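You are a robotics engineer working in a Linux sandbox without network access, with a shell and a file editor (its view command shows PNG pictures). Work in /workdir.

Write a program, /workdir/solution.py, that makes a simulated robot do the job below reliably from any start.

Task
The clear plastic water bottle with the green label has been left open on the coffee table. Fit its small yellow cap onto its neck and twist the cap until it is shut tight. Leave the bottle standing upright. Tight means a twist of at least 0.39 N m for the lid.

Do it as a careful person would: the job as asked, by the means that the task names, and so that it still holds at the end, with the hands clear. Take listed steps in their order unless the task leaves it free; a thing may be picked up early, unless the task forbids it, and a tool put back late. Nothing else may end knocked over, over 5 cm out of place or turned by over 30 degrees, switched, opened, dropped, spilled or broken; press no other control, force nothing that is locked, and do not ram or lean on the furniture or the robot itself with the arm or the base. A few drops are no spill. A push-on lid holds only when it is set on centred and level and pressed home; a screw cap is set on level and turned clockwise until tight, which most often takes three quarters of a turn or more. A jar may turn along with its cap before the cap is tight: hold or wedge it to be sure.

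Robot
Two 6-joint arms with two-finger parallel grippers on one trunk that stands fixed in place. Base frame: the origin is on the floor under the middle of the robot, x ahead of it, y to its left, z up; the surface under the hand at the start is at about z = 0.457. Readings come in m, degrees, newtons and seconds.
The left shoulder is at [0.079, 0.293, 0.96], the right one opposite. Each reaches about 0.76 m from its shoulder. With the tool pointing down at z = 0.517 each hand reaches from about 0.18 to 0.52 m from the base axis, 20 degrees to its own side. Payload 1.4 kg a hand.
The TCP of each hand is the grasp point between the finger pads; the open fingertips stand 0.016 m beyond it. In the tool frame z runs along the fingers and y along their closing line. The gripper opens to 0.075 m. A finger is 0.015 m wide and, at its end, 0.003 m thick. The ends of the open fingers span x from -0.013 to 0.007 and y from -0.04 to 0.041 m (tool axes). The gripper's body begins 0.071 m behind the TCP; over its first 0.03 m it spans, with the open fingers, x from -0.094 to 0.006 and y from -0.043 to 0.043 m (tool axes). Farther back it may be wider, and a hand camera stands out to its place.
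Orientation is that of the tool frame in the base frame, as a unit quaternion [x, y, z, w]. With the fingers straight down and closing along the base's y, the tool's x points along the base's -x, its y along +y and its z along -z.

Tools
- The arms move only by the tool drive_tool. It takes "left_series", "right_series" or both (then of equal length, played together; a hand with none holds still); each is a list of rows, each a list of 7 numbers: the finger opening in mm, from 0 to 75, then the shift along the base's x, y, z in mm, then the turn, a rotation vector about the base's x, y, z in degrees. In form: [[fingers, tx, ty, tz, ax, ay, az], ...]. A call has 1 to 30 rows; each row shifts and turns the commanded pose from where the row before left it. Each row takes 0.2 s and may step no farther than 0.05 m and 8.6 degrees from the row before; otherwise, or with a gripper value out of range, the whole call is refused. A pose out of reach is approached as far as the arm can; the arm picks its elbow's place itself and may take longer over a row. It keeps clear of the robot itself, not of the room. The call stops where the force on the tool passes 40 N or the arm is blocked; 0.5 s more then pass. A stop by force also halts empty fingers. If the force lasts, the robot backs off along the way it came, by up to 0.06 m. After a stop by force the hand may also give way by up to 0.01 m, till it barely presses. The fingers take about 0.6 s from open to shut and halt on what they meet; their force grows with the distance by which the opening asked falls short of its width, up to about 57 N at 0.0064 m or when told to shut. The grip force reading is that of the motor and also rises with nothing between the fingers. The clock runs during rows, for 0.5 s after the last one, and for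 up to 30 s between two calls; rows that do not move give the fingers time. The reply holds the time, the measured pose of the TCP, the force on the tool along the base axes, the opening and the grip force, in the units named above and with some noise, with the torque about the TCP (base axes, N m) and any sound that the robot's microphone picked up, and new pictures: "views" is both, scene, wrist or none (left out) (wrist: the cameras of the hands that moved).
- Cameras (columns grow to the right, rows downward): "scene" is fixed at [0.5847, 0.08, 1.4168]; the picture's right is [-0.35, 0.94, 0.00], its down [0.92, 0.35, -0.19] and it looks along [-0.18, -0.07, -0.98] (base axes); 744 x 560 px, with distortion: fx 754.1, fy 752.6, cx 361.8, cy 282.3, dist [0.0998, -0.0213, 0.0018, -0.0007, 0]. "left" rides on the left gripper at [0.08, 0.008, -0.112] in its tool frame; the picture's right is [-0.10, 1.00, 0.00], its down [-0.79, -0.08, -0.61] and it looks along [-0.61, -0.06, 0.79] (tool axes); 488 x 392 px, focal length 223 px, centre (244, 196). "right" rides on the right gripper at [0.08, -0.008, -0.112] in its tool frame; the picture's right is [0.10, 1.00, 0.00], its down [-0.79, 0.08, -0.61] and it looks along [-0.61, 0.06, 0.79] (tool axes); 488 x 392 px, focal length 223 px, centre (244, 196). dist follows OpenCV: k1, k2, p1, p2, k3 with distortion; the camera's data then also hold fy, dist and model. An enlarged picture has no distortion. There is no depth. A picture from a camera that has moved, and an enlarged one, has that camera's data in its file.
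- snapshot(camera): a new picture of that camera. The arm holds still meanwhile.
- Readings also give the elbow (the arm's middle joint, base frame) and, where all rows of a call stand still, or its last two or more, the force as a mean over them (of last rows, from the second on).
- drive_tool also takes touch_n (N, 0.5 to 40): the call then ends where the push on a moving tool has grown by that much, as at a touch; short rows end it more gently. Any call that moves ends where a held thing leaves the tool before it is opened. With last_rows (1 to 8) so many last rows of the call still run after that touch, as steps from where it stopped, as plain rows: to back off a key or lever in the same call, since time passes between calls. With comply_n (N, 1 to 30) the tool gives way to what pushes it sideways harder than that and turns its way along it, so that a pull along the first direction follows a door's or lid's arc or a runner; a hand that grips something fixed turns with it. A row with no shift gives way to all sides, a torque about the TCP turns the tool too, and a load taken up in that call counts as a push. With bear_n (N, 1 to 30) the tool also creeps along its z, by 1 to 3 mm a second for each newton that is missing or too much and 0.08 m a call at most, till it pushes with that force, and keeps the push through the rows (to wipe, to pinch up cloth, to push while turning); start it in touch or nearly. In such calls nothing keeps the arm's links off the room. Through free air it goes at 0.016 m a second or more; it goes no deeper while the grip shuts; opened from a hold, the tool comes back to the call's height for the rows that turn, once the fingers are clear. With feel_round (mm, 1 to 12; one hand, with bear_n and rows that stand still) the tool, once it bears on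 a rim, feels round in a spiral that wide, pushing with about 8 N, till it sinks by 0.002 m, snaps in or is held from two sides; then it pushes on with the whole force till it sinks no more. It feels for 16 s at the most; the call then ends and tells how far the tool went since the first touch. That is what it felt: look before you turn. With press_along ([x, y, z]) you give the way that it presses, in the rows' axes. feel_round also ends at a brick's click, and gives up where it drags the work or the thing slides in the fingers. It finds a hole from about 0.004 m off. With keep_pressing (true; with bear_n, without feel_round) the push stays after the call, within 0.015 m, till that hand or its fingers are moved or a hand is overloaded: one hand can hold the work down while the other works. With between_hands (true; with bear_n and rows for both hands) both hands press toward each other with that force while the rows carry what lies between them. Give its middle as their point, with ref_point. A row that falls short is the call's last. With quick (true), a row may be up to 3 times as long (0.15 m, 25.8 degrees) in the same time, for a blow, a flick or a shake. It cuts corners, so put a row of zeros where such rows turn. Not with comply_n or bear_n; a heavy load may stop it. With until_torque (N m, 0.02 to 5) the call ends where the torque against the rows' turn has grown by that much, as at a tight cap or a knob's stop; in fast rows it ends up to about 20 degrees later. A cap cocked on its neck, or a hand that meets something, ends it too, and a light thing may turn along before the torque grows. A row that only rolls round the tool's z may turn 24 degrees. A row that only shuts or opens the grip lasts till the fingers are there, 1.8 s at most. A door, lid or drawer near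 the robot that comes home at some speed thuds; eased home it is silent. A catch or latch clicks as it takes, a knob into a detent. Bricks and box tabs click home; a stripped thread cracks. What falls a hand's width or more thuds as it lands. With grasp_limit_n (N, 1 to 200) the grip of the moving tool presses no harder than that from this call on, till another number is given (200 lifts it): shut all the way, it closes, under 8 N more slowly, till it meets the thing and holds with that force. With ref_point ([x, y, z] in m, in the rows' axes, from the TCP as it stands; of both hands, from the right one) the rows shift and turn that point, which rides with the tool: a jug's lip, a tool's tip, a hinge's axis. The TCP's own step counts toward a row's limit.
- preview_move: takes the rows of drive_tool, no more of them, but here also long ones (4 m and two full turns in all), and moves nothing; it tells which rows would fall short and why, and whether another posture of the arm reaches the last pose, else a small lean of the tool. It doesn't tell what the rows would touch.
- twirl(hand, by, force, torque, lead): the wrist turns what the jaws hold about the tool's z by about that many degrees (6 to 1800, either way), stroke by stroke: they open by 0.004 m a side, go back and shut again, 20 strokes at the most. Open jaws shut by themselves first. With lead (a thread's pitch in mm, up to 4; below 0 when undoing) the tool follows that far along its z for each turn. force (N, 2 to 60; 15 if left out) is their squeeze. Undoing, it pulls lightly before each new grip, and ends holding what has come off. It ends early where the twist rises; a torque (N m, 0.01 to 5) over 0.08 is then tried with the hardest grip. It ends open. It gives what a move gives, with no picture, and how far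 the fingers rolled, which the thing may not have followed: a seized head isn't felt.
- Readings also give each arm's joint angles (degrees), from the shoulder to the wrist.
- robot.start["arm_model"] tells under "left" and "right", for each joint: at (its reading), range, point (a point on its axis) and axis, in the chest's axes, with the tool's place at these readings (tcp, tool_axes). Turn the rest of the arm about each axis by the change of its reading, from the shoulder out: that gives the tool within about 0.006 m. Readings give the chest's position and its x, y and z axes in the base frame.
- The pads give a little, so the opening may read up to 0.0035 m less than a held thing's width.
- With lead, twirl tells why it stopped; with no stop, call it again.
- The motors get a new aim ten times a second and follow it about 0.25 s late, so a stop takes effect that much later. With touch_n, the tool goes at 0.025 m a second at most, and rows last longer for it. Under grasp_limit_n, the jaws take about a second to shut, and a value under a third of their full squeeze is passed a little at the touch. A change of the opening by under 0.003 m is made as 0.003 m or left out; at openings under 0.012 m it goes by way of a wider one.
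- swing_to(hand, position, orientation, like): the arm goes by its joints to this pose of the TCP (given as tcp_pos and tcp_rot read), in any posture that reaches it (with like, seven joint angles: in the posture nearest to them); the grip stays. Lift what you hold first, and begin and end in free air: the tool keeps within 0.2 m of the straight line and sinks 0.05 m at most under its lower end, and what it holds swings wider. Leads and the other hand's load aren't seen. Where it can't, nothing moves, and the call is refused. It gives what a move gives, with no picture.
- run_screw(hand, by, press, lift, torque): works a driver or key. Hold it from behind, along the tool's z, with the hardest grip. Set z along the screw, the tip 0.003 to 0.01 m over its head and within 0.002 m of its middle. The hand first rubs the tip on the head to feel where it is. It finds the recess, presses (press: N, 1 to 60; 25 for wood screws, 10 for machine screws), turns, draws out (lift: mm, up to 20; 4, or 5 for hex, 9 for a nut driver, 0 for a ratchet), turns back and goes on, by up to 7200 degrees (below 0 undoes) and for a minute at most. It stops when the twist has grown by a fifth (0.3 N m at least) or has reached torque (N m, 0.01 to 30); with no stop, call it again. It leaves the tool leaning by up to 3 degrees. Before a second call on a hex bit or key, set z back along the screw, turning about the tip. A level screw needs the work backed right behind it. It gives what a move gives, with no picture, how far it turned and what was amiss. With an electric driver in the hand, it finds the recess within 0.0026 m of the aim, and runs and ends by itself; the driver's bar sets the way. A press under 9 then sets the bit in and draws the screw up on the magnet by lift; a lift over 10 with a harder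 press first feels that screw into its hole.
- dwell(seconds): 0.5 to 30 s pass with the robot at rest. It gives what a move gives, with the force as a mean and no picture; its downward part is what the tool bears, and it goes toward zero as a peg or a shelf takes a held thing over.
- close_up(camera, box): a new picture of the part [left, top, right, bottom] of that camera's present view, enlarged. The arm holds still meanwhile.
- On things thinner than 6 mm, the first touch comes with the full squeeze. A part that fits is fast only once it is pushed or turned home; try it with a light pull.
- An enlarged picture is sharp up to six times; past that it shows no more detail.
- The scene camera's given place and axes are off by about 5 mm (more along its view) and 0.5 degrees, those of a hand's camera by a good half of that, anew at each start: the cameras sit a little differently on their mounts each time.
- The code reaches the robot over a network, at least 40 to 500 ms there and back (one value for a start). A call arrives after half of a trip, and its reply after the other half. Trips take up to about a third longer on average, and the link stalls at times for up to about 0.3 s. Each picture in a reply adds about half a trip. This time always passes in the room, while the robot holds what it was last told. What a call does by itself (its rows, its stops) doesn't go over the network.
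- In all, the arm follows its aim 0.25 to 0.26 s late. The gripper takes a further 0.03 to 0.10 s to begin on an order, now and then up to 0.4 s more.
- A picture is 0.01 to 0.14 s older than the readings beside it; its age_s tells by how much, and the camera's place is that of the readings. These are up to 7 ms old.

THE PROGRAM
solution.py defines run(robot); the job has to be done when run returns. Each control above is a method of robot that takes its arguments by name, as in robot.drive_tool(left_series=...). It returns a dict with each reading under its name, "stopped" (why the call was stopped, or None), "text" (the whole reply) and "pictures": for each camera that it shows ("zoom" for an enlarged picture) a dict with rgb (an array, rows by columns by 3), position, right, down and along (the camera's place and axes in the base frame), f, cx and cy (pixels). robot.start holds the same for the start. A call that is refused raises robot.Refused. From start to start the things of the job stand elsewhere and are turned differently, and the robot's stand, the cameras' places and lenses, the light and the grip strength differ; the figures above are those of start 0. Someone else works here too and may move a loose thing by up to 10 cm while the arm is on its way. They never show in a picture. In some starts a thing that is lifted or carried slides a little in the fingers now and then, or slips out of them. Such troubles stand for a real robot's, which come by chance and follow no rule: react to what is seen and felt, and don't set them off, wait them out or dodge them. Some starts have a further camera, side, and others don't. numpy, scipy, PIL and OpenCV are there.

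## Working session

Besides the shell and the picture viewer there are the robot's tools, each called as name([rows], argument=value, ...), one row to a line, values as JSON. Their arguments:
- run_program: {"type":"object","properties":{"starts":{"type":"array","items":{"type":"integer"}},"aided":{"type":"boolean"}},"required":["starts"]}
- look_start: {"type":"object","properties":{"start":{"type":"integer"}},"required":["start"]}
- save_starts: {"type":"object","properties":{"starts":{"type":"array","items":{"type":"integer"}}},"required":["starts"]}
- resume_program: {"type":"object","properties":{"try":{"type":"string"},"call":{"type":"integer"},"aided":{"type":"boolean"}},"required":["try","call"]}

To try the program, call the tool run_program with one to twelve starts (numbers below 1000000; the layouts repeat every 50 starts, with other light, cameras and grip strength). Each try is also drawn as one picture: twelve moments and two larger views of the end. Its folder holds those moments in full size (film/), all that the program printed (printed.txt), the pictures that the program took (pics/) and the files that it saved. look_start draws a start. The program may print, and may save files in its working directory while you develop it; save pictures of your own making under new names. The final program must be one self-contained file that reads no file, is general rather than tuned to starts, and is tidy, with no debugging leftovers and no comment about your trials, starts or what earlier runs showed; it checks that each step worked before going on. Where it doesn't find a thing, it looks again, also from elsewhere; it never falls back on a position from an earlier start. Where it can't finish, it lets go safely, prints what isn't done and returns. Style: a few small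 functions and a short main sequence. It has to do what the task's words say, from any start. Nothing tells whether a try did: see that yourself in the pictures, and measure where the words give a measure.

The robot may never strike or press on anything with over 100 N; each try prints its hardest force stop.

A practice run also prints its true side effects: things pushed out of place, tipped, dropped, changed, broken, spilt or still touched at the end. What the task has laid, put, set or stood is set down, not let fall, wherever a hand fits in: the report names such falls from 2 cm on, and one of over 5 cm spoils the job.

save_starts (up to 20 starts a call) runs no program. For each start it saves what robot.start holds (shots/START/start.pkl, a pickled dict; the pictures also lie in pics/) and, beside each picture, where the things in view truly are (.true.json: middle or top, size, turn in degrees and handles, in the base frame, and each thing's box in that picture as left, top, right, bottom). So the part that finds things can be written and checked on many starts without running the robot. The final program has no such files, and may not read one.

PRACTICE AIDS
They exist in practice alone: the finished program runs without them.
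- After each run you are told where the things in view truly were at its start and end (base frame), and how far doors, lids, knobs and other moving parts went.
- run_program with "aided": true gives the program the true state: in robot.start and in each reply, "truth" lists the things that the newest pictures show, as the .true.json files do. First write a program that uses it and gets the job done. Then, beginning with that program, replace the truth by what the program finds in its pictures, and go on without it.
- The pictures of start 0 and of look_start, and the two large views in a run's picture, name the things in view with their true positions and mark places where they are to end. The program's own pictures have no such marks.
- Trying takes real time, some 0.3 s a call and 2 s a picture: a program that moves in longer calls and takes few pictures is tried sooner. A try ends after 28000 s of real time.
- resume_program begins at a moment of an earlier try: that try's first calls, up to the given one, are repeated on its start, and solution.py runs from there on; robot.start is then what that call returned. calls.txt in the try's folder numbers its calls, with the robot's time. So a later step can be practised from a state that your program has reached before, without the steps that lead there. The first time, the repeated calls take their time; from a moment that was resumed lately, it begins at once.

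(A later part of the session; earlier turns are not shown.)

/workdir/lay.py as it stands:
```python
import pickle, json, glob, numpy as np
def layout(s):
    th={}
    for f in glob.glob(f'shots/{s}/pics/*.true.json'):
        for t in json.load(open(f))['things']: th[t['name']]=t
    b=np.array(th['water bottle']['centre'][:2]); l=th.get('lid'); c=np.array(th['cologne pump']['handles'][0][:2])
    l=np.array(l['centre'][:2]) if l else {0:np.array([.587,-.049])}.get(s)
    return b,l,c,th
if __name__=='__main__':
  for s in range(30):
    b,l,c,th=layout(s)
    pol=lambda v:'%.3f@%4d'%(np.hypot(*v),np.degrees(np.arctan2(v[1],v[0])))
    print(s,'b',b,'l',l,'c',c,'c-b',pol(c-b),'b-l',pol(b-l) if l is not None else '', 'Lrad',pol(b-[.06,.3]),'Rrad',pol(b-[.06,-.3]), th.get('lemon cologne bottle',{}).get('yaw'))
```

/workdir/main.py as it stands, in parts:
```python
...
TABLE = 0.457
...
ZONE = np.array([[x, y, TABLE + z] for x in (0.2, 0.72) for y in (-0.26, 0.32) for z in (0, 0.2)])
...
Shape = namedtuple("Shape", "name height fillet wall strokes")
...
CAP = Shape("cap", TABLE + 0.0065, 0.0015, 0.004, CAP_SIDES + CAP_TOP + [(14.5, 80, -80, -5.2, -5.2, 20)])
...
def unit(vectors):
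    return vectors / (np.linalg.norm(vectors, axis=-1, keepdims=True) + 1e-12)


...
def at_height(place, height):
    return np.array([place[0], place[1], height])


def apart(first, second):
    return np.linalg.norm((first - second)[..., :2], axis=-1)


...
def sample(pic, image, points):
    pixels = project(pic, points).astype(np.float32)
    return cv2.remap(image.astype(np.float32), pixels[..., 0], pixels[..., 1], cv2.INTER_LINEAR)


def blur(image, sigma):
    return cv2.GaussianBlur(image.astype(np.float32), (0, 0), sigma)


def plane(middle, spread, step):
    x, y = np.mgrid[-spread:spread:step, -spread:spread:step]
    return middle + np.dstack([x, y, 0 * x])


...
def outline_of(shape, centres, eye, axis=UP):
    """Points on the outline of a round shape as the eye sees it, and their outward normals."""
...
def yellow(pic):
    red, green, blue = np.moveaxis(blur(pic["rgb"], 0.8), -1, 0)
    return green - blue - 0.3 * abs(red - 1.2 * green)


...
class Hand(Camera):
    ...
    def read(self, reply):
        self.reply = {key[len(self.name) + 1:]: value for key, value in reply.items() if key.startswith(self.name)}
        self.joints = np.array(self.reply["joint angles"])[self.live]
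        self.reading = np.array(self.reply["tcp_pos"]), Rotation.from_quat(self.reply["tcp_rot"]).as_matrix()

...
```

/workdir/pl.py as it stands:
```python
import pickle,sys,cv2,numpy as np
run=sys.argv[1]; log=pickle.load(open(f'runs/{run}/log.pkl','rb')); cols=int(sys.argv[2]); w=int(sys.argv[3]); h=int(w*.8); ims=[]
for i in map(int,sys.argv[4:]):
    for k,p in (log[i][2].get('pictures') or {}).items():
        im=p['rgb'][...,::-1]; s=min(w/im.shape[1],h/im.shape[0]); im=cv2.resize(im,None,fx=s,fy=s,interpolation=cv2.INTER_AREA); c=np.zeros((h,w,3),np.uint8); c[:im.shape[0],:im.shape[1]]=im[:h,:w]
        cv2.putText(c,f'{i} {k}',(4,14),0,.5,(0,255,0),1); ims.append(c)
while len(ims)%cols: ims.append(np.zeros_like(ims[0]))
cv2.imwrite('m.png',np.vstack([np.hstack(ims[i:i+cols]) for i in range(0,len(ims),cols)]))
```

```bash
cd /workdir && sed -n 305,350p main.py; cat runs/011_start22/notes.txt | cut -c1-220 | head -150
```

```text
    def ease(self, place, rot):
        """How well the arm reaches a pose with a little to spare: 8 at best, far below zero if not at all."""
        return min(self.solve(*self.as_read(place + 0.015 * ahead(self.bearing(place)), rot))[1], 8)

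    def effect(self, joints, camera=None):
        """How the offsets (joints, arm's foot, camera mount) shift and turn the TCP or the camera."""
        place, rot, jac = self.forward(joints)
        if camera is not None:
            jac[:3] += np.cross(jac[3:].T, camera - place).T
        return np.hstack([jac, np.eye(6, 3), np.eye(6, 3) @ rot * (camera is not None)])

    def pose(self):
        error = self.effect(self.joints) @ self.offsets
        rot = turn(error[3:]) @ self.reading[1]
        return self.reading[0] + error[:3] + rot @ PINCH, rot

    def as_read(self, place, rot):
        error = self.effect(self.solve(place - rot @ PINCH, rot)[0]) @ self.offsets
        return place - rot @ PINCH - error[:3], turn(-error[3:]) @ rot

    def taken(self, pic):
        rot = Rotation.from_matrix(axes_of(pic) @ self.mount[1].T).as_matrix()
        self.reading = pic["position"] - rot @ self.mount[0], rot
        return self.view(pic)

    def view(self, pic=None):
        """A picture's data with the camera where it truly is now."""
        place, rot = self.reading
        pic = posed(pic or self.first, place + rot @ self.mount[0], rot @ self.mount[1])
        return shifted(pic, self.effect(self.joints, pic["position"]) @ self.offsets)

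    def learn(self, effect, surprise, noise):
        gain = self.doubt @ effect.T @ np.linalg.inv(effect @ self.doubt @ effect.T + noise)
        self.offsets, self.doubt = self.offsets + gain @ surprise, self.doubt - gain @ effect @ self.doubt

    def calibrate(self, table, pic):
        """Learn the offsets from a picture just taken; gives it back with its pose put right."""
        shift = match_fingers(self.view(pic), *self.pose()) if self.opening == 75 else None
        if shift is not None:
            self.learn(np.eye(12)[9:], -shift, 0.001 ** 2 * np.eye(3))
        found = match_grain(table, self.view(pic))
        if found:
            noise = 4 * found[1] + np.diag(np.repeat([0.0015, 0.004], 3) ** 2)
            self.learn(self.effect(self.joints, pic["position"]), found[0], noise)
        return self.view(pic)

0 t0 PREPARE | lid [516 -49 463] y-135.0 t0 bot [369 100 563] y-6.0 t0
0 t0    fingers [-1.7  1.2  6.3] q0.69
0 t0    grain [-2.7 -4.2 -4.7] [-1.1 -1.4  1.3] sd [0.6 0.8 0.4]
1 t3    fingers [ 0.1 -0.9 -1.1] q0.64
1 t3    grain None
4 t5    fingers [-0.   0.2 -0.3] q0.69
4 t5    grain [-0.7 -1.8 -0.3] [-0.4 -0.2 -0.1] sd [0.5 0.4 0.3]
4 t5 FIND | lid [516 -49 463] y-135.0 t0 bot [369 100 563] y-6.0 t0
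6 t5    measure cap on  FAIL [426.9 -41.5 688. ] d [-8.6  4.  18. ] lean [0. 0.] q0.46 l0.60 | lid [516 -49 463] y-135.0 t0 bot [369 100 563] y-6.0 t0
7 t5    measure cap on  FAIL [ 261.4 -198.6  650.9] d [  2.9  -0.1 -19.1] lean [-0.  0.] q0.36 l0.81 | lid [516 -49 463] y-135.0 t0 bot [369 100 563] y-6.0 t0
8 t5    measure cap on  FAIL [ 234.3 -251.2  693. ] d [-4.7 11.8 23. ] lean [-0.  0.] q0.36 l0.77 | lid [516 -49 463] y-135.0 t0 bot [369 100 563] y-6.0 t0
9 t5    measure bottle FAIL [445.3 -50.3 647.1] d [ 0.8 -4.8 -9.9] lean [0. 0.] q0.38 l0.41 | lid [516 -49 463] y-135.0 t0 bot [369 100 563] y-6.0 t0
10 t5    measure bottle FAIL [378.1 279.8 653. ] d [-0.4  2.8 -4. ] lean [0. 0.] q0.32 l0.36 | lid [516 -49 463] y-135.0 t0 bot [369 100 563] y-6.0 t0
11 t5    measure bottle FAIL [ 529.4 -165.5  677.9] d [-9.6  3.  20.9] lean [ 0. -0.] q0.31 l0.49 | lid [516 -49 463] y-135.0 t0 bot [369 100 563] y-6.0 t0
13 t11    fingers [-0.1 -0.2 -1.9] q0.84
13 t11    grain [-0.5 -2.5  1.7] [-2.3  0.  -0. ] sd [0.7 0.7 0.7]
14 t11    measure cap on  FAIL [ 481.7 -212.4  703.8] d [-30.3  10.1  33.8] lean [ 0. -0.] q0.20 l0.67 | lid [516 -49 463] y-135.0 t0 bot [369 100 563] y-6.0 t0
15 t11    measure cap on  FAIL [378.6 219.  661.1] d [ 0.1 11.  -8.9] lean [-0. -0.] q0.27 l0.66 | lid [516 -49 463] y-135.0 t0 bot [369 100 563] y-6.0 t0
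16 t11    measure cap on  FAIL [377.  124.5 674.4] d [ -6.  -13.    4.4] lean [-0.  0.] q0.47 l0.55 | lid [516 -49 463] y-135.0 t0 bot [369 100 563] y-6.0 t0
19 t17    fingers [-0.2  0.  -0.1] q0.79
19 t17    grain [-2.3  2.9 -3. ] [ 0.6 -0.1  0.1] sd [0.5 0.5 0.3]
20 t17    measure cap on  FAIL [ 331.7 -130.4  661.5] d [-3.3 -8.4 -8.5] lean [0. 0.] q0.26 l0.80 | lid [516 -49 463] y-135.0 t0 bot [369 100 563] y-6.0 t0
21 t17    measure cap on  ok [354.1 -66.  660. ] d [ -1.9  -1.  -10. ] lean [0. 0.] q0.58 l0.51 | lid [516 -49 463] y-135.0 t0 bot [369 100 563] y-6.0 t0
21 t17 CHECK_SEAT | lid [516 -49 463] y-135.0 t0 bot [369 100 563] y-6.0 t0
21 t17   plan_side 83.52261268128561
25 t25    fingers [-0.3  0.  -0.3] q0.79
25 t25    grain [-4.1  0.1  5.4] [-0.4  0.2 -0.4] sd [0.8 0.6 0.6]
26 t25    measure cap on  FAIL [345.9 -82.3 673.4] d [ -4.7 -11.3   3.4] lean [-0.  0.] q0.42 l0.40 | lid [516 -49 463] y-135.0 t0 bot [369 100 563] y-6.0 t0
26 t25 PRINT close_bottle: the cap on the bottle is no longer where it was
26 t25 WITHDRAW | lid [516 -49 463] y-135.0 t0 bot [369 100 563] y-6.0 t0
27 t27   nudge [ 0.   0.  47.4] right [ 351.2 -102.6  742.4] lag [ 3.  -1.3 -2.9] F [1.5, 1.1, -3.0] w 0.0749 0.0
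28 t29 FIND | lid [516 -49 463] y-135.0 t0 bot [369 100 563] y-6.0 t0
30 t29    measure cap on  ok [428.8 -41.7 683.7] d [-6.7  3.8 13.7] lean [0. 0.] q0.52 l0.53 | lid [516 -49 463] y-135.0 t0 bot [369 100 563] y-6.0 t0
31 t29    measure bottle FAIL [447.6 -50.3 641.3] d [  3.1  -4.8 -15.7] lean [0. 0.] q0.35 l0.41 | lid [516 -49 463] y-135.0 t0 bot [369 100 563] y-6.0 t0
32 t29    measure bottle FAIL [ 530.5 -166.   676.3] d [-8.5  2.5 19.3] lean [ 0. -0.] q0.34 l0.48 | lid [516 -49 463] y-135.0 t0 bot [369 100 563] y-6.0 t0
33 t29    measure bottle FAIL [381.9 284.5 639.5] d [  3.4   7.5 -17.5] lean [-0. -0.] q0.42 l0.37 | lid [516 -49 463] y-135.0 t0 bot [369 100 563] y-6.0 t0
35 t33    fingers [ 0.1 -0.2 -1.7] q0.87
35 t33    grain None
36 t33    measure cap on  FAIL [ 560.7 -133.7  658.5] d [  8.2   1.8 -11.5] lean [-0.  0.] q0.25 l0.65 | lid [516 -49 463] y-135.0 t0 bot [369 100 563] y-6.0 t0
37 t33    measure cap on  FAIL [354.3 132.5 667.2] d [-1.7  5.5 -2.8] lean [0. 0.] q0.47 l0.66 | lid [516 -49 463] y-135.0 t0 bot [369 100 563] y-6.0 t0
38 t33    measure cap on  FAIL [ 465.6 -232.4  654. ] d [  7.6  -5.4 -16. ] lean [ 0. -0.] q0.23 l0.58 | lid [516 -49 463] y-135.0 t0 bot [369 100 563] y-6.0 t0
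41 t39    fingers [-0.  -0.  -0.1] q0.63
41 t39    grain [ 0.   1.6 -0.7] [ 0.5 -0.1  0.1] sd [0.4 0.5 0.4]
42 t39    measure cap on  FAIL [264.    8.9 654.2] d [ -2.   -4.1 -15.8] lean [-0. -0.] q0.32 l0.78 | lid [516 -49 463] y-135.0 t0 bot [369 100 563] y-6.0 t0
43 t39    measure cap on  FAIL [ 281.6 -104.6  664.3] d [-2.4  0.9 -5.7] lean [0. 0.] q0.24 l0.73 | lid [516 -49 463] y-135.0 t0 bot [369 100 563] y-6.0 t0
44 t39    measure cap on  ok [303.4 -42.1 669.7] d [-0.1  3.4 -0.3] lean [0. 0.] q0.51 l0.53 | lid [516 -49 463] y-135.0 t0 bot [369 100 563] y-6.0 t0
44 t39 CHECK_SEAT | lid [516 -49 463] y-135.0 t0 bot [369 100 563] y-6.0 t0
44 t39   plan_side 91.66339165471504
48 t47    fingers [-0.5  0.3  1.2] q0.71
48 t47    grain [ 0.1  0.9 -4. ] [-0.1 -0.3 -0.1] sd [1.1 0.8 0.8]
49 t47    measure cap on  FAIL [329.1 -68.3 678.4] d [ -3.8 -18.1   8.4] lean [-0. -0.] q0.39 l0.39 | lid [516 -49 463] y-135.0 t0 bot [369 100 563] y-6.0 t0
49 t47 PRINT close_bottle: the cap on the bottle is no longer where it was
49 t47 WITHDRAW | lid [516 -49 463] y-135.0 t0 bot [369 100 563] y-6.0 t0
50 t49   nudge [ 0.  0. 43.] right [308.1 -77.  743. ] lag [ 2.8 -0.5 -2.7] F [2.7, 0.6, -3.3] w 0.0749 0.1
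51 t52 FIND | lid [516 -49 463] y-135.0 t0 bot [369 100 563] y-6.0 t0
53 t52    measure cap on  FAIL [435.2 -42.5 667.3] d [-0.3  3.  -2.7] lean [0. 0.] q0.47 l0.54 | lid [516 -49 463] y-135.0 t0 bot [369 100 563] y-6.0 t0
54 t52    measure cap on  FAIL [ 257.9 -204.5  646.2] d [ -0.6  -6.  -23.8] lean [-0.  0.] q0.36 l0.81 | lid [516 -49 463] y-135.0 t0 bot [369 100 563] y-6.0 t0
55 t52    measure cap on  FAIL [ 236.9 -260.4  668.3] d [-2.1  2.6 -1.7] lean [-0.  0.] q0.22 l0.76 | lid [516 -49 463] y-135.0 t0 bot [369 100 563] y-6.0 t0
56 t52    measure bottle FAIL [450.3 -50.4 634. ] d [  5.8  -4.9 -23. ] lean [0. 0.] q0.33 l0.41 | lid [516 -49 463] y-135.0 t0 bot [369 100 563] y-6.0 t0
57 t52    measure bottle FAIL [ 528.5 -165.1  679.9] d [-10.5   3.4  22.9] lean [-0.  0.] q0.31 l0.49 | lid [516 -49 463] y-135.0 t0 bot [369 100 563] y-6.0 t0
58 t52    measure bottle FAIL [383.4 286.4 633.9] d [  4.9   9.4 -23.1] lean [-0. -0.] q0.52 l0.36 | lid [516 -49 463] y-135.0 t0 bot [369 100 563] y-6.0 t0
60 t56    fingers [ 0.2 -0.1 -1.4] q0.87
60 t56    grain None
61 t56    measure cap on  FAIL [356.6 242.7 655.1] d [  2.1  19.7 -14.9] lean [0. 0.] q0.30 l0.43 | lid [516 -49 463] y-135.0 t0 bot [369 100 563] y-6.0 t0
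62 t56    measure cap on  FAIL [ 498.2 -218.4  681.3] d [-12.3   4.1  11.3] lean [-0. -0.] q0.34 l0.69 | lid [516 -49 463] y-135.0 t0 bot [369 100 563] y-6.0 t0
63 t56    measure cap on  FAIL [376.7 124.1 672.6] d [ -6.3 -26.9   2.6] lean [0. 0.] q0.47 l0.52 | lid [516 -49 463] y-135.0 t0 bot [369 100 563] y-6.0 t0
66 t63    fingers [-0.  -0.   0.3] q0.73
66 t63    grain [-1.1  1.4 -0.7] [ 0.3 -0.1  0. ] sd [0.5 0.5 0.4]
67 t63    measure cap on  FAIL [ 334.  -128.9  663.2] d [-1.  -5.4 -6.8] lean [0. 0.] q0.30 l0.89 | lid [516 -49 463] y-135.0 t0 bot [369 100 563] y-6.0 t0
68 t63    measure cap on  FAIL [618.2  42.4 668. ] d [-4.8 -0.6 -2. ] lean [-0.  0.] q0.24 l0.66 | lid [516 -49 463] y-135.0 t0 bot [369 100 563] y-6.0 t0
69 t63    measure cap on  FAIL [356.7 -56.1 675.3] d [-0.8 10.4  5.3] lean [-0.  0.] q0.39 l0.52 | lid [516 -49 463] y-135.0 t0 bot [369 100 563] y-6.0 t0
70 t63    measure bottle FAIL [ 332.8 -143.2  652. ] d [-0.7 -9.2 -5. ] lean [-0.  0.] q0.22 l0.53 | lid [516 -49 463] y-135.0 t0 bot [369 100 563] y-6.0 t0
71 t63    measure bottle FAIL [701.3 107.4 660.7] d [-4.2 -0.1  3.7] lean [-0.  0.] q0.25 l0.66 | lid [516 -49 463] y-135.0 t0 bot [369 100 563] y-6.0 t0
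74 t70    fingers [-0.  -0.  -0.7] q0.83
74 t70    grain [ 3.  -4.7 -2.1] [-0.1  0.4  0.3] sd [0.5 0.6 0.4]
75 t70    measure cap on  FAIL [593.  -34.4 663.7] d [-0.  -0.9 -6.3] lean [-0.  0.] q0.22 l0.57 | lid [516 -49 463] y-135.0 t0 bot [369 100 563] y-6.0 t0
76 t70    measure cap on  FAIL [672.4  31.1 659.6] d [ 11.9   1.6 -10.4] lean [-0. -0.] q0.27 l0.60 | lid [516 -49 463] y-135.0 t0 bot [369 100 563] y-6.0 t0
77 t70    measure cap on  FAIL [380.4 257.5 648.5] d [  6.4  22.5 -21.5] lean [-0. -0.] q0.40 l0.69 | lid [516 -49 463] y-135.0 t0 bot [369 100 563] y-6.0 t0
78 t70    measure bottle FAIL [605.4 -34.2 659.8] d [-2.6  0.8  2.8] lean [0. 0.] q0.19 l0.59 | lid [516 -49 463] y-135.0 t0 bot [369 100 563] y-6.0 t0
79 t70    measure bottle ok [369.7 101.5 654.3] d [ 1.7  1.5 -2.7] lean [ 0. -0.] q0.82 l0.87 | lid [516 -49 463] y-135.0 t0 bot [369 100 563] y-6.0 t0
79 t70 PICK_CAP | lid [516 -49 463] y-135.0 t0 bot [369 100 563] y-6.0 t0
79 t70 FIND | lid [516 -49 463] y-135.0 t0 bot [369 100 563] y-6.0 t0
81 t70    measure cap FAIL [529.2 -53.3 439.6] d [ 12.7  -0.3 -23.9] lean [0. 0.] q0.29 l0.98 | lid [516 -49 463] y-135.0 t0 bot [369 100 563] y-6.0 t0
82 t70    measure cap FAIL [445.7 363.3 429.1] d [  8.7  14.3 -34.4] lean [-0. -0.] q0.50 l0.77 | lid [516 -49 463] y-135.0 t0 bot [369 100 563] y-6.0 t0
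83 t70    measure cap FAIL [ 753.4 -264.1  440. ] d [ 11.9  -4.1 -23.5] lean [ 0. -0.] q0.36 l0.57 | lid [516 -49 463] y-135.0 t0 bot [369 100 563] y-6.0 t0
85 t75    fingers [-0.  -0.1 -0.6] q0.87
85 t75    grain [0.  3.  0.5] [0.  0.  0.3] sd [0.7 0.7 0.7]
86 t75    measure cap ok [518.3 -53.6 454.4] d [ 0.3  5.4 -9.1] lean [-0. -0.] q0.78 l1.00 | lid [516 -49 463] y-135.0 t0 bot [369 100 563] y-6.0 t0
86 t75   plan_pick (np.float64(27.763180770361654), 45)
89 t81    grain [ 2.9 -1.1 -2.1] [ 0.4 -0.1  0.9] sd [0.8 0.9 0.7]
90 t81    measure cap ok [516.6 -51.5 461.6] d [ 2.1  0.5 -1.9] lean [ 0. -0.] q0.73 l0.99 | lid [516 -49 463] y-135.0 t0 bot [369 100 563] y-6.0 t0
93 t85   move right [516.7 -51.1 484.5] lag [ 2.1 -0.6  2.9] F [-2.1, -2.8, 3.7] w 0.0551 0.1 miss [-0.1 -0.4  1. ]
94 t85    measure cap ok [515.2 -48.1 462.2] d [-1.4  3.4  0.6] lean [ 0.6 -0.8] q0.66 l0.91 | lid [516 -49 463] y-135.0 t0 bot [369 100 563] y-6.0 t0
102 t92   move right [516.8 -47.2 463.9] lag [11.3  3.  12. ] F [-4.8, -3.3, 11.6] w 0.0547 0.0 miss [-1.6 -0.9 -0.7]
103 t94   grip (0, 20) right [517.2 -47.1 464. ] lag [11.7  3.1 12.1] F [-4.8, -3.2, 9.5] w 0.0308 15.7
104 t96   nudge [ 0.  0. 30.] right [499.7 -56.3 472.4] lag [-5.3 -5.9 -9.6] F [1.3, 0.8, -1.9] w 0.0308 16.2
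104 t96 SET_CAP_ON | lid [498 -59 471] y-135.0 t3 bot [369 100 563] y-6.0 t0
104 t96   plan_side 97.36797233270485
105 t98   nudge [  0.    0.  274.6] right [508.1 -51.4 752.1] lag [ 1.  -2.2 -3.4] F [4.3, 2.8, -2.0] w 0.0308 16.4
107 t101    grain None
108 t101    measure bottle ok [367.9 106.9 655.4] d [ 0.2  2.8 -1.6] lean [ 0. -0.] q0.79 l0.75 | lid [374  91 747] y-66.0 t1 bot [369 100 563] y-6.0 t0
110 t104   move right [368.5 107.  687.2] lag [ 2.2 -2.7  2.4] F [-5.4, -5.6, 4.0] w 0.0308 15.8 miss [-0.6 -0.2  0.2]
111 t104    measure cap ok [369.2 103.  684.5] d [ 0.7 -4.  -2.7] lean [-10.9  -2.9] q0.52 l0.99 | lid [371  98 685] y-66.0 t1 bot [369 100 563] y-6.0 t0
111 t104    measure bottle ok [366.3 107.5 656.8] d [-1.6  0.6  1.4] lean [-0. -0.] q0.73 l0.82 | lid [371  98 685] y-66.0 t1 bot [369 100 563] y-6.0 t0
117 t110   move right [366.5 112.1 683.4] lag [2.7 0.1 3.7] F [-4.0, -3.5, 4.5] w 0.0308 15.8 miss [-0.7 -0.5  0.5]
118 t110    measure cap ok [366.6 108.5 679.7] d [ 0.1 -3.7 -3.6] lean [ 0.4 -0.3] q0.59 l1.00 | lid [368 105 679] y-65.0 t10 bot [369 100 563] y-6.0 t0
118 t110    measure bottle ok [368.3 104.1 658.6] d [ 2.  -3.4  1.8] lean [ 0. -0.] q0.80 l0.89 | lid [368 105 679] y-65.0 t10 bot [369 100 563] y-6.0 t0
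126 t117   move right [367.7 107.7 686.1] lag [-3.5 -4.1 -9.3] F [0.6, -0.1, -1.7] w 0.0308 15.7 miss [0.2 0.3 0.2]
127 t117    measure cap ok [367.9 103.6 682.5] d [ 0.2 -4.1 -3.6] lean [0.1 0.5] q0.56 l1.00 | lid [369 100 681] y-65.0 t10 bot [369 100 563] y-6.0 t0
127 t117    measure bottle ok [368.5 103.9 659.5] d [ 0.2 -0.2  0.9] lean [ 0. -0.] q0.81 l0.88 | lid [369 100 681] y-65.0 t10 bot [369 100 563] y-6.0 t0
128 t118   nudge [ 0.  0. -3.] right [368.3 108.  686.1] lag [-3.  -3.9 -6.3] F [-2.0, -0.6, -1.5] w 0.0308 15.1
129 t119   nudge [-0.4 -0.2 -3. ] right [368.4 108.5 686.2] lag [-2.5 -3.2 -3.2] F [-0.4, -0.8, 1.0] w 0.0308 16.6
130 t119    measure cap FAIL [368.9 104.6 682.7] d [ 0.5 -3.9 -3.5] lean [ 0.5 -0.1] q0.46 l1.00 | lid [370 101 682] y-65.0 t10 bot [369 100 563] y-6.0 t0
130 t119    measure bottle ok [368.5 104.  659. ] d [-0.   0.1 -0.5] lean [ 0. -0.] q0.82 l0.84 | lid [370 101 682] y-65.0 t10 bot [369 100 563] y-6.0 t0
130 t119 PRINT close_bottle: the cap is out of sight
130 t119 WITHDRAW | lid [370 101 682] y-65.0 t10 bot [369 100 563] y-6.0 t0
131 t120   nudge [ 0.   0.  60.4] right [373.5 111.2 745.7] lag [ 2.  -1.  -3.8] F [2.0, 2.1, -2.5] w 0.0308 16.0
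132 t123 FIND | lid [ 330 -328  847] y-118.0 t39 bot [369 100 563] y-6.0 t0
134 t123    measure cap on  FAIL [ 256.8 -202.8  653.8] d [ -1.7  -4.3 -16.2] lean [-0.  0.] q0.48 l0.81 | lid [ 330 -328  847] y-118.0 t39 bot [369 100 563] y-6.0 t0
135 t123    measure cap on  FAIL [ 234.1 -251.7  693.7] d [-4.9 11.3 23.7] lean [-0.  0.] q0.33 l0.77 | lid [ 330 -328  847] y-118.0 t39 bot [369 100 563] y-6.0 t0
136 t123    measure cap on  FAIL [ 365.7 -214.6  675.5] d [-2.3  6.4  5.5] lean [-0.  0.] q0.37 l0.81 | lid [ 330 -328  847] y-118.0 t39 bot [369 100 563] y-6.0 t0
137 t123    measure bottle FAIL [ 527.2 -164.8  682.8] d [-11.8   3.7  25.8] lean [-0. -0.] q0.34 l0.49 | lid [ 330 -328  847] y-118.0 t39 bot [369 100 563] y-6.0 t0
138 t123    measure bottle ok [368.7  98.9 653.8] d [ 0.7  1.9 -3.2] lean [ 0. -0.] q0.61 l0.92 | lid [ 330 -328  847] y-118.0 t39 bot [369 100 563] y-6.0 t0
140 t127    grain [ 1.6 -3.7 -1.4] [-0.1  0.1  0.1] sd [0.5 0.5 0.4]
141 t127    measure cap on  FAIL [560.1 -59.7 649.6] d [ 28.6  -0.7 -20.4] lean [ 0. -0.] q0.29 l0.50 | lid [305  12 789] y-107.0 t35 bot [369 100 563] y-6.0 t0
142 t127    measure cap on  FAIL [397.2 112.2 639.2] d [ 14.2  22.7 -30.8] lean [-0. -0.] q0.41 l0.65 | lid [305  12 789] y-107.0 t35 bot [369 100 563] y-6.0 t0
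143 t127    measure cap on  FAIL [608.1   4.3 661.4] d [10.6  1.8 -8.6] lean [-0. -0.] q0.33 l0.64 | lid [305  12 789] y-107.0 t35 bot [369 100 563] y-6.0 t0
144 t127    measure bottle FAIL [546.4 -59.5 659.3] d [-1.6 -0.5  2.3] lean [0. 0.] q0.19 l0.60 | lid [305  12 789] y-107.0 t35 bot [369 100 563] y-6.0 t0
147 t133    fingers [ 0.2 -0.  -0.7] q0.65
147 t133    grain [0.2 0.6 0.5] [-0.1 -0.2 -0.1] sd [0.4 0.4 0.4]
148 t133    measure cap on  FAIL [344.  275.2 681.5] d [-9.  -0.3 11.5] lean [0. 0.] q0.26 l0.64 | lid [ 327 -330  847] y-118.0 t40 bot [369 100 563] y-6.0 t0
149 t133    measure cap on  FAIL [218.2 -21.2 661.6] d [ 0.2 -2.7 -8.4] lean [ 0. -0.] q0.26 l0.71 | lid [ 327 -330  848] y-118.0 t40 bot [369 100 563] y-6.0 t0
150 t133    measure cap on  FAIL [200.8  96.7 669.2] d [ 0.8 -1.8 -0.8] lean [-0.  0.] q0.27 l0.64 | lid [ 327 -330  848] y-118.0 t40 bot [369 100 563] y-6.0 t0
151 t133    measure bottle ok [370.3  95.9 650.7] d [ 6.8 -4.1 -6.3] lean [-0. -0.] q0.80 l0.94 | lid [ 327 -330  848] y-118.0 t40 bot [369 100 563] y-6.0 t0
151 t133 SET_CAP_ON | lid [ 327 -330  848] y-118.0 t40 bot [369 100 563] y-6.0 t0
151 t133   plan_side 97.81748759846518
154 t141    grain [ 11.6  -9.5 -20.1] [ 1.2 -0.   1.3] sd [3.2 2.4 3.3]
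155 t141    measure bottle ok [369.  105.6 653.9] d [-0.   4.6 -3.1] lean [-0. -0.] q0.73 l0.77 | lid [367  90 747] y-66.0 t1 bot [369 100 563] y-6.0 t0
160 t146   move right [370.  107.4 686. ] lag [6.1 1.2 5.2] F [1.0, -1.1, 1.0] w 0.0308 16.1 miss [-1.  -1.8 -0. ]
161 t146    measure cap ok [370.5 103.1 682.5] d [ 0.5 -4.3 -3.4] lean [-10.6  -2.7] q0.59 l0.99 | lid [372  99 684] y-65.0 t1 bot [369 100 563] y-6.0 t0
161 t146    measure bottle ok [367.5 104.7 656.3] d [-1.5 -0.8  2.4] lean [-0. -0.] q0.70 l0.80 | lid [372  99 684] y-65.0 t1 bot [369 100 563] y-6.0 t0
164 t149   move right [367.3 109.3 683.5] lag [3.2 2.6 4.9] F [0.7, 0.2, 3.2] w 0.0308 15.9 miss [-0.4 -0.3  0. ]
165 t149    measure cap ok [367.9 104.7 679.4] d [ 0.6 -4.6 -4.2] lean [ 0.2 -0.9] q0.57 l1.00 | lid [368 103 680] y-65.0 t10 bot [369 100 563] y-6.0 t0
165 t149    measure bottle ok [369.5 102.1 657. ] d [ 2.  -2.6  0.7] lean [ 0. -0.] q0.78 l0.89 | lid [368 103 680] y-65.0 t10 bot [369 100 563] y-6.0 t0
173 t156   move right [370.  107.5 685. ] lag [-1.8 -1.3 -6.6] F [0.6, 2.2, -1.6] w 0.0308 15.6 miss [-1.1 -1.1 -0.1]
174 t156    measure cap ok [370.5 103.2 681.1] d [ 0.5 -4.3 -3.9] lean [ 0.  -0.1] q0.54 l1.00 | lid [370 101 681] y-64.0 t10 bot [369 100 563] y-6.0 t0
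174 t156    measure bottle ok [370.2 102.4 658.1] d [0.7 0.3 1.1] lean [ 0. -0.] q0.80 l0.85 | lid [370 101 681] y-64.0 t10 bot [369 100 563] y-6.0 t0
182 t163   move right [368.8 105.7 685.1] lag [-6.2 -3.9 -9.8] F [-0.9, -0.3, -1.7] w 0.0308 15.4 miss [0.9 0.9 0.9]
183 t163    measure cap ok [369.2 101.6 681.5] d [ 0.4 -4.1 -3.6] lean [-0.4  0.6] q0.55 l1.00 | lid [368  99 682] y-65.0 t10 bot [369 100 563] y-6.0 t0
183 t163    measure bottle ok [370.4 102.2 658.4] d [ 0.2 -0.3  0.3] lean [ 0. -0.] q0.79 l0.82 | lid [368  99 682] y-65.0 t10 bot [369 100 563] y-6.0 t0
```

View /workdir/m.png

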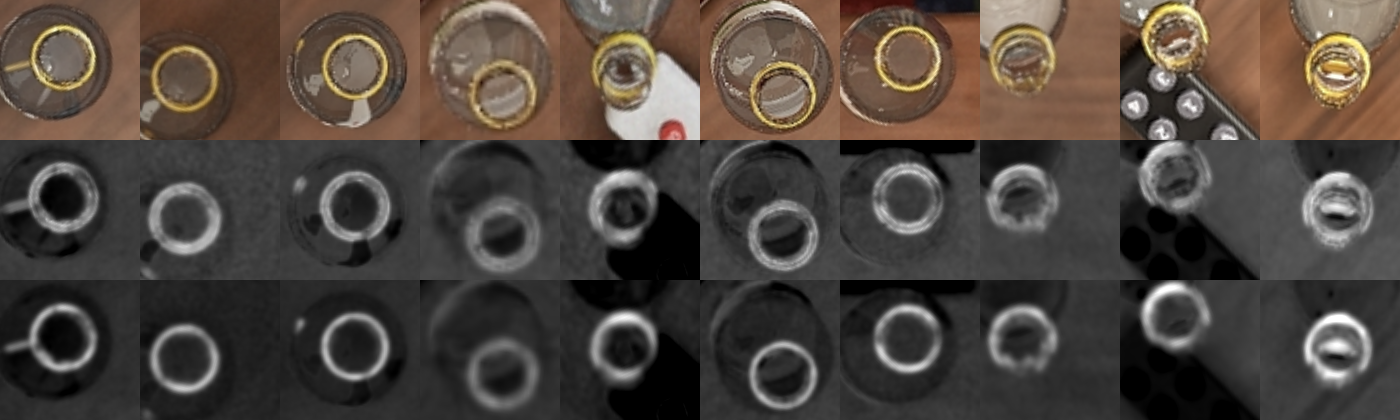

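```bash
cd /workdir && cat > v7.py <<'E'
import pickle,sys,time
exec(open('main.py').read())
from lay import layout
np.set_printoptions(suppress=True,precision=2,linewidth=200)
pics=pickle.load(open('scenes.pkl','rb'))
log=pickle.load(open('runs/011_start22/log.pkl','rb'))
pics.append((22,log[5][2]['pictures']['zoom']))
RING=Shape("bottle", TABLE + 0.2, 0.0005, 0.0016,[(15.5, 120, -120, 0, 0, 24)])
def like(pic, shape, centres, img):
    Y,G=img; scores=np.zeros(len(centres))
    front = centres + 0.0145 * unit(at_height(pic["position"], centres[0, 2]) - centres)
    hopeful = np.flatnonzero(sample(pic, Y/(G+30), front.reshape(-1, 1, 3)) > 0.15)
    if len(hopeful):
        points, normals = outline_of(shape, centres[hopeful], pic["position"])
        a=sample(pic, Y, points - shape.wall * normals); b=sample(pic, Y, points + 0.002 * normals)
        g=sample(pic, G, points - shape.wall * normals)
        c=(a-b)/(np.abs(a).mean(1,keepdims=True)+15)
        scores[hopeful] = (c/K).clip(-0.5, 1).mean(1)*np.clip((a.mean(1)/(g.mean(1)+30))/H,0,1)
    return scores
K,H=float(sys.argv[1]),float(sys.argv[2])
for shape,idx in ((RING,0),(CAP,1)):
  res=[]
  for s,pic in pics:
    t=layout(s)[idx]; img=yellow(pic),blur(pic['rgb'][...,1],.8)
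    centres = plane(at_height(ZONE.mean(0), shape.height), .32, 0.0015).reshape(-1, 3)
    sc=np.concatenate([like(pic, shape, part,img) for part in np.array_split(centres, 7)])
    near=apart(centres,np.r_[t,0])<.025; far=apart(centres,np.r_[t,0])>.04
    f=centres[far][sc[far].argmax()]
    res.append('%d:%.2f/%.2f'%(s,sc[near].max(),sc[far].max())+('!(%.2f,%.2f)'%tuple(f[:2]) if sc[far].max()>sc[near].max()-.1 else ''))
  print(shape.name,' '.join(res))
E
time python3 v7.py 0.4 0.3; python3 v7.py 0.3 0.4
```

```text
bottle 0:0.86/0.70 4:0.98/0.77 5:0.85/0.69 6:0.45/0.94!(0.43,-0.08) 7:0.94/0.77 8:0.68/0.81!(0.44,-0.01) 9:0.88/0.78!(0.46,0.05) 10:0.96/0.83 11:0.99/0.72 12:0.91/0.82!(0.51,-0.06) 15:0.96/0.76 16:0.83/0.91!(0.49,-0.07) 17:0.97/0.70 18:0.95/0.68 20:0.97/0.84 21:0.93/0.76 22:0.98/0.78 25:0.58/0.97!(0.44,0.02) 26:0.73/0.85!(0.47,-0.12) 27:0.93/0.78 3:0.94/0.86!(0.48,-0.04) 6:0.86/0.79!(0.43,-0.08) 12:0.91/0.84!(0.51,-0.06) 13:0.86/0.88!(0.39,-0.13) 14:0.84/0.78!(0.41,0.02) 28:0.95/0.68 22:0.96/0.77
bottle 0:0.66/0.64!(0.58,-0.03) 4:0.81/0.70 5:0.65/0.65!(0.44,0.23) 6:0.41/1.00!(0.43,-0.08) 7:0.74/0.78!(0.48,0.02) 8:0.54/0.79!(0.44,-0.01) 9:0.70/0.77!(0.46,0.05) 10:0.78/0.87!(0.41,-0.05) 11:0.77/0.74!(0.42,-0.01) 12:0.71/0.77!(0.51,-0.06) 15:0.76/0.81!(0.40,-0.01) 16:0.69/0.95!(0.49,-0.07) 17:0.74/0.71!(0.44,-0.12) 18:0.78/0.68 20:0.77/0.87!(0.43,-0.05) 21:0.82/0.80!(0.38,0.27) 22:0.80/0.81!(0.44,-0.05) 25:0.51/0.94!(0.44,0.02) 26:0.59/0.90!(0.47,-0.12) 27:0.78/0.86!(0.54,0.02) 3:0.74/0.92!(0.48,-0.04) 6:0.67/0.77!(0.43,-0.08) 12:0.71/0.77!(0.51,-0.06) 13:0.68/0.91!(0.39,-0.13) 14:0.68/0.81!(0.41,0.02) 28:0.81/0.65 22:0.79/0.79!(0.44,-0.05)Traceback (most recent call last):
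  File "/workdir/v7.py", line 27, in <module>
    near=apart(centres,np.r_[t,0])<.025; far=apart(centres,np.r_[t,0])>.04
         ~~~~~^^^^^^^^^^^^^^^^^^^^
  File "<string>", line 60, in apart
ValueError: operands could not be broadcast together with shapes (182329,3) (2,) 

real	0m10.946s
user	0m9.884s
sys	0m1.373s
Traceback (most recent call last):
  File "/workdir/v7.py", line 27, in <module>
    near=apart(centres,np.r_[t,0])<.025; far=apart(centres,np.r_[t,0])>.04
         ~~~~~^^^^^^^^^^^^^^^^^^^^
  File "<string>", line 60, in apart
ValueError: operands could not be broadcast together with shapes (182329,3) (2,) 
```

```bash
cd /workdir && cat > v7.py <<'E'
import pickle,sys,time
exec(open('main.py').read())
from lay import layout
np.set_printoptions(suppress=True,precision=2,linewidth=200)
pics=pickle.load(open('scenes.pkl','rb'))
log=pickle.load(open('runs/011_start22/log.pkl','rb'))
pics.append((22,log[5][2]['pictures']['zoom']))
RING=Shape("bottle", TABLE + 0.2, 0.0005, 0.0016,[(15.5, 120, -120, 0, 0, 24)])
def like(pic, shape, centres, img):
    Y,G=img; scores=np.zeros(len(centres))
    front = centres + 0.0145 * unit(at_height(pic["position"], centres[0, 2]) - centres)
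    hopeful = np.flatnonzero(sample(pic, Y/(G+30), front.reshape(-1, 1, 3)) > 0.15)
    if len(hopeful):
        points, normals = outline_of(shape, centres[hopeful], pic["position"])
        a=sample(pic, Y, points - shape.wall * normals); b=sample(pic, Y, points + 0.002 * normals)
        if shape is RING: b=np.maximum(b,sample(pic, Y, points - IN * normals))
        g=sample(pic, G, points - shape.wall * normals)
        c=(a-b)/(np.abs(a).mean(1,keepdims=True)+15)
        scores[hopeful] = (c/K).clip(-0.5, 1).mean(1)*np.clip((a.mean(1)/(g.mean(1)+30))/H,0,1)
    return scores
K,H,IN=map(float,sys.argv[1:4])
for shape,idx in ((RING,0),(CAP,1))[:int(sys.argv[4])]:
  res=[]
  for s,pic in pics:
    t=layout(s)[idx]; img=yellow(pic),blur(pic['rgb'][...,1],.8)
    if t is None: continue
    centres = plane(at_height(ZONE.mean(0), shape.height), .32, 0.0015).reshape(-1, 3)
    sc=np.concatenate([like(pic, shape, part,img) for part in np.array_split(centres, 7)])
    near=apart(centres,np.r_[t,0])<.025; far=apart(centres,np.r_[t,0])>.04
    f=centres[far][sc[far].argmax()]
    res.append('%d:%.2f/%.2f'%(s,sc[near].max(),sc[far].max())+('!(%.2f,%.2f)'%tuple(f[:2]) if sc[far].max()>sc[near].max()-.1 else ''))
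  print(shape.name,' '.join(res))
E
python3 v7.py 0.4 0.3 .006 2; python3 v7.py 0.3 0.25 .005 1
```

```text
bottle 0:0.83/0.20 4:0.98/0.24 5:0.85/0.19 6:0.41/0.21 7:0.94/0.19 8:0.64/0.08 9:0.84/0.15 10:0.96/0.21 11:0.99/0.23 12:0.89/0.12 15:0.93/0.18 16:0.72/0.14 17:0.97/0.23 18:0.95/0.16 20:0.96/0.17 21:0.93/0.22 22:0.98/0.21 25:0.55/0.09 26:0.73/0.23 27:0.93/0.17 3:0.86/0.20 6:0.86/0.25 12:0.91/0.09 13:0.84/0.25 14:0.82/0.16 28:0.85/0.27 22:0.96/0.26
cap 0:1.00/1.00!(0.43,0.33) 5:1.00/0.58 6:1.00/0.77 8:1.00/0.56 9:1.00/0.69 10:1.00/0.56 11:1.00/0.66 12:1.00/0.54 15:1.00/0.57 16:1.00/0.65 17:1.00/1.00!(0.43,0.28) 18:1.00/0.59 20:1.00/0.59 22:1.00/0.95!(0.44,0.35) 25:1.00/0.55 26:1.00/1.00!(0.42,0.29) 27:1.00/0.58 3:1.00/1.00!(0.54,0.33) 6:1.00/0.97!(0.41,0.34) 12:1.00/0.48 13:1.00/0.98!(0.74,0.19) 28:0.56/1.00!(0.51,0.31) 22:1.00/0.96!(0.44,0.35)
bottle 0:0.91/0.18 4:1.00/0.25 5:0.92/0.21 6:0.63/0.24 7:0.98/0.20 8:0.80/0.09 9:0.95/0.14 10:0.98/0.25 11:1.00/0.24 12:0.98/0.10 15:0.96/0.17 16:0.91/0.12 17:0.99/0.27 18:1.00/0.16 20:0.99/0.13 21:0.97/0.25 22:1.00/0.20 25:0.76/0.08 26:0.82/0.22 27:0.95/0.21 3:0.93/0.21 6:0.98/0.24 12:0.97/0.11 13:0.92/0.26 14:0.91/0.18 28:0.97/0.32 22:1.00/0.23
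```

```bash
cd /workdir && python3 pl.py 011_start22 4 400 80 81 82 85 86 138 107 111
```

```text
(no output)
```

View /workdir/m.png

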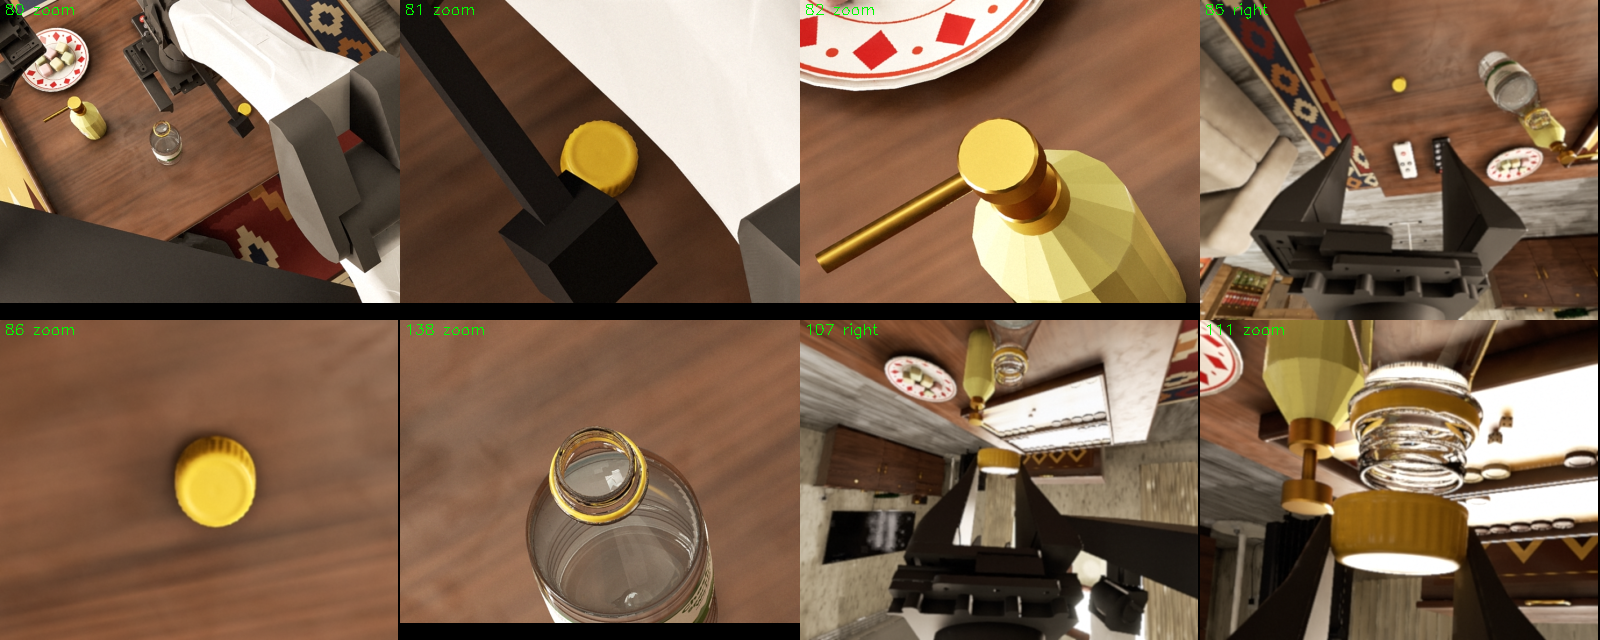

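```bash
cd /workdir && grep -n "measure cap ok\|measure cap FAIL" runs/011_start22/notes.txt | cut -c1-150 | tail -42 | awk '{printf "%s %s %s | ", $1,$(NF-4),$(NF-3)} END{print ""}'; ls runs/006_start22 runs/007_start22 runs/008_start22; python3 - <<'E'
import pickle
for r in ('006','007','008'):
    log=pickle.load(open(f'/workdir/runs/{r}_start22/log.pkl','rb'))
    print(r,[(i,list(o['pictures'])[0],[ (t['tilt'],round(t['centre'][2]*1000)) for t in o.get('truth') or [] if t['name']=='lid']) for i,(n,k,o) in enumerate(log) if o.get('pictures')])
E
```

```text
83:81 bot [369 | 84:82 bot [369 | 85:83 t0 bot | 88:86 [369 100 | 91:90 [369 100 | 93:94 bot [369 | 103:111 bot [369 | 106:118 bot [369 | 109:127 bot [369 | 113:130 t10 bot | 140:161 bot [369 | 143:165 bot [369 | 146:174 bot [369 | 149:183 bot [369 | 152:187 t10 bot | 180:216 bot [369 | 183:221 bot [369 | 186:230 bot [369 | 189:239 bot [369 | 192:246 bot [369 | 219:274 bot [369 | 222:277 bot [369 | 225:286 bot [369 | 228:290 bot [369 | 231:293 bot [369 | 234:302 bot [369 | 
runs/006_start22:
calls.txt
film
film.png
log.pkl
notes.txt
pics
printed.txt
solution.py

runs/007_start22:
calls.txt
film
film.png
log.pkl
notes.txt
pics
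printed.txt
solution.py

runs/008_start22:
calls.txt
film
film.png
log.pkl
notes.txt
pics
printed.txt
solution.py
006 [(0, 'scene', [(0, 463)]), (3, 'right', [(0, 463)]), (5, 'right', [(0, 463)]), (15, 'right', [(1, 502)]), (16, 'zoom', [(1, 502)]), (21, 'right', [(1, 724)]), (24, 'right', [(0, 701)]), (25, 'zoom', [(0, 701)]), (29, 'right', [(0, 688)]), (30, 'zoom', [(0, 688)]), (34, 'right', [(0, 682)]), (35, 'zoom', [(0, 682)]), (36, 'right', [(0, 681)]), (37, 'right', [(0, 678)]), (38, 'zoom', [(0, 678)]), (39, 'right', [(0, 677)]), (40, 'right', [(0, 675)]), (41, 'zoom', [(0, 675)]), (42, 'right', [(0, 673)]), (43, 'right', [(0, 670)]), (44, 'zoom', [(0, 670)]), (45, 'right', [(0, 670)]), (46, 'right', [(0, 670)]), (47, 'zoom', [(1, 670)])]
007 [(0, 'scene', [(0, 463)]), (3, 'right', [(0, 463)]), (5, 'right', [(0, 463)]), (15, 'right', [(1, 502)]), (16, 'zoom', [(1, 502)]), (21, 'right', [(1, 724)]), (24, 'right', [(0, 701)]), (25, 'zoom', [(0, 701)]), (29, 'right', [(0, 688)]), (30, 'zoom', [(0, 688)]), (34, 'right', [(0, 682)]), (35, 'zoom', [(0, 682)]), (36, 'right', [(0, 681)]), (37, 'right', [(0, 678)]), (38, 'zoom', [(0, 678)]), (39, 'right', [(0, 677)]), (40, 'right', [(0, 675)]), (41, 'zoom', [(0, 675)]), (42, 'right', [(0, 673)]), (43, 'right', [(0, 670)]), (44, 'zoom', [(0, 670)]), (45, 'right', [(0, 670)]), (52, 'right', [(0, 670)]), (55, 'right', [(0, 670)]), (60, 'right', [(1, 670)]), (62, 'left', [(1, 670)]), (66, 'left', [(0, 670)]), (67, 'zoom', [(0, 670)]), (68, 'scene', [(0, 670)])]
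008 [(0, 'scene', [(0, 463)]), (3, 'right', [(0, 463)]), (5, 'right', [(0, 463)]), (15, 'right', [(1, 502)]), (16, 'zoom', [(1, 502)]), (21, 'right', [(1, 724)]), (24, 'right', [(0, 701)]), (25, 'zoom', [(0, 701)]), (29, 'right', [(0, 688)]), (30, 'zoom', [(0, 688)]), (34, 'right', [(0, 682)]), (35, 'zoom', [(0, 682)]), (36, 'right', [(0, 681)]), (37, 'right', [(0, 678)]), (38, 'zoom', [(0, 678)]), (39, 'right', [(0, 677)]), (40, 'right', [(0, 675)]), (41, 'zoom', [(0, 675)]), (42, 'right', [(0, 673)]), (43, 'right', [(0, 670)]), (44, 'zoom', [(0, 670)]), (45, 'right', [(0, 670)]), (52, 'right', [(0, 670)]), (55, 'right', [(0, 670)]), (60, 'right', [(1, 670)]), (62, 'left', [(1, 670)]), (66, 'left', [(0, 670)]), (67, 'zoom', [(0, 670)]), (68, 'scene', [(0, 670)]), (81, 'left', [(0, 670)]), (82, 'zoom', [(0, 670)]), (91, 'left', [(1, 668)]), (92, 'zoom', [(1, 668)]), (110, 'left', [(3, 668)]), (111, 'zoom', [(3, 668)])]
```

```bash
cd /workdir && python3 pl.py 008_start22 4 400 25 35 41 44 52 55 60 62 66 67 82 92
```

```text
(no output)
```

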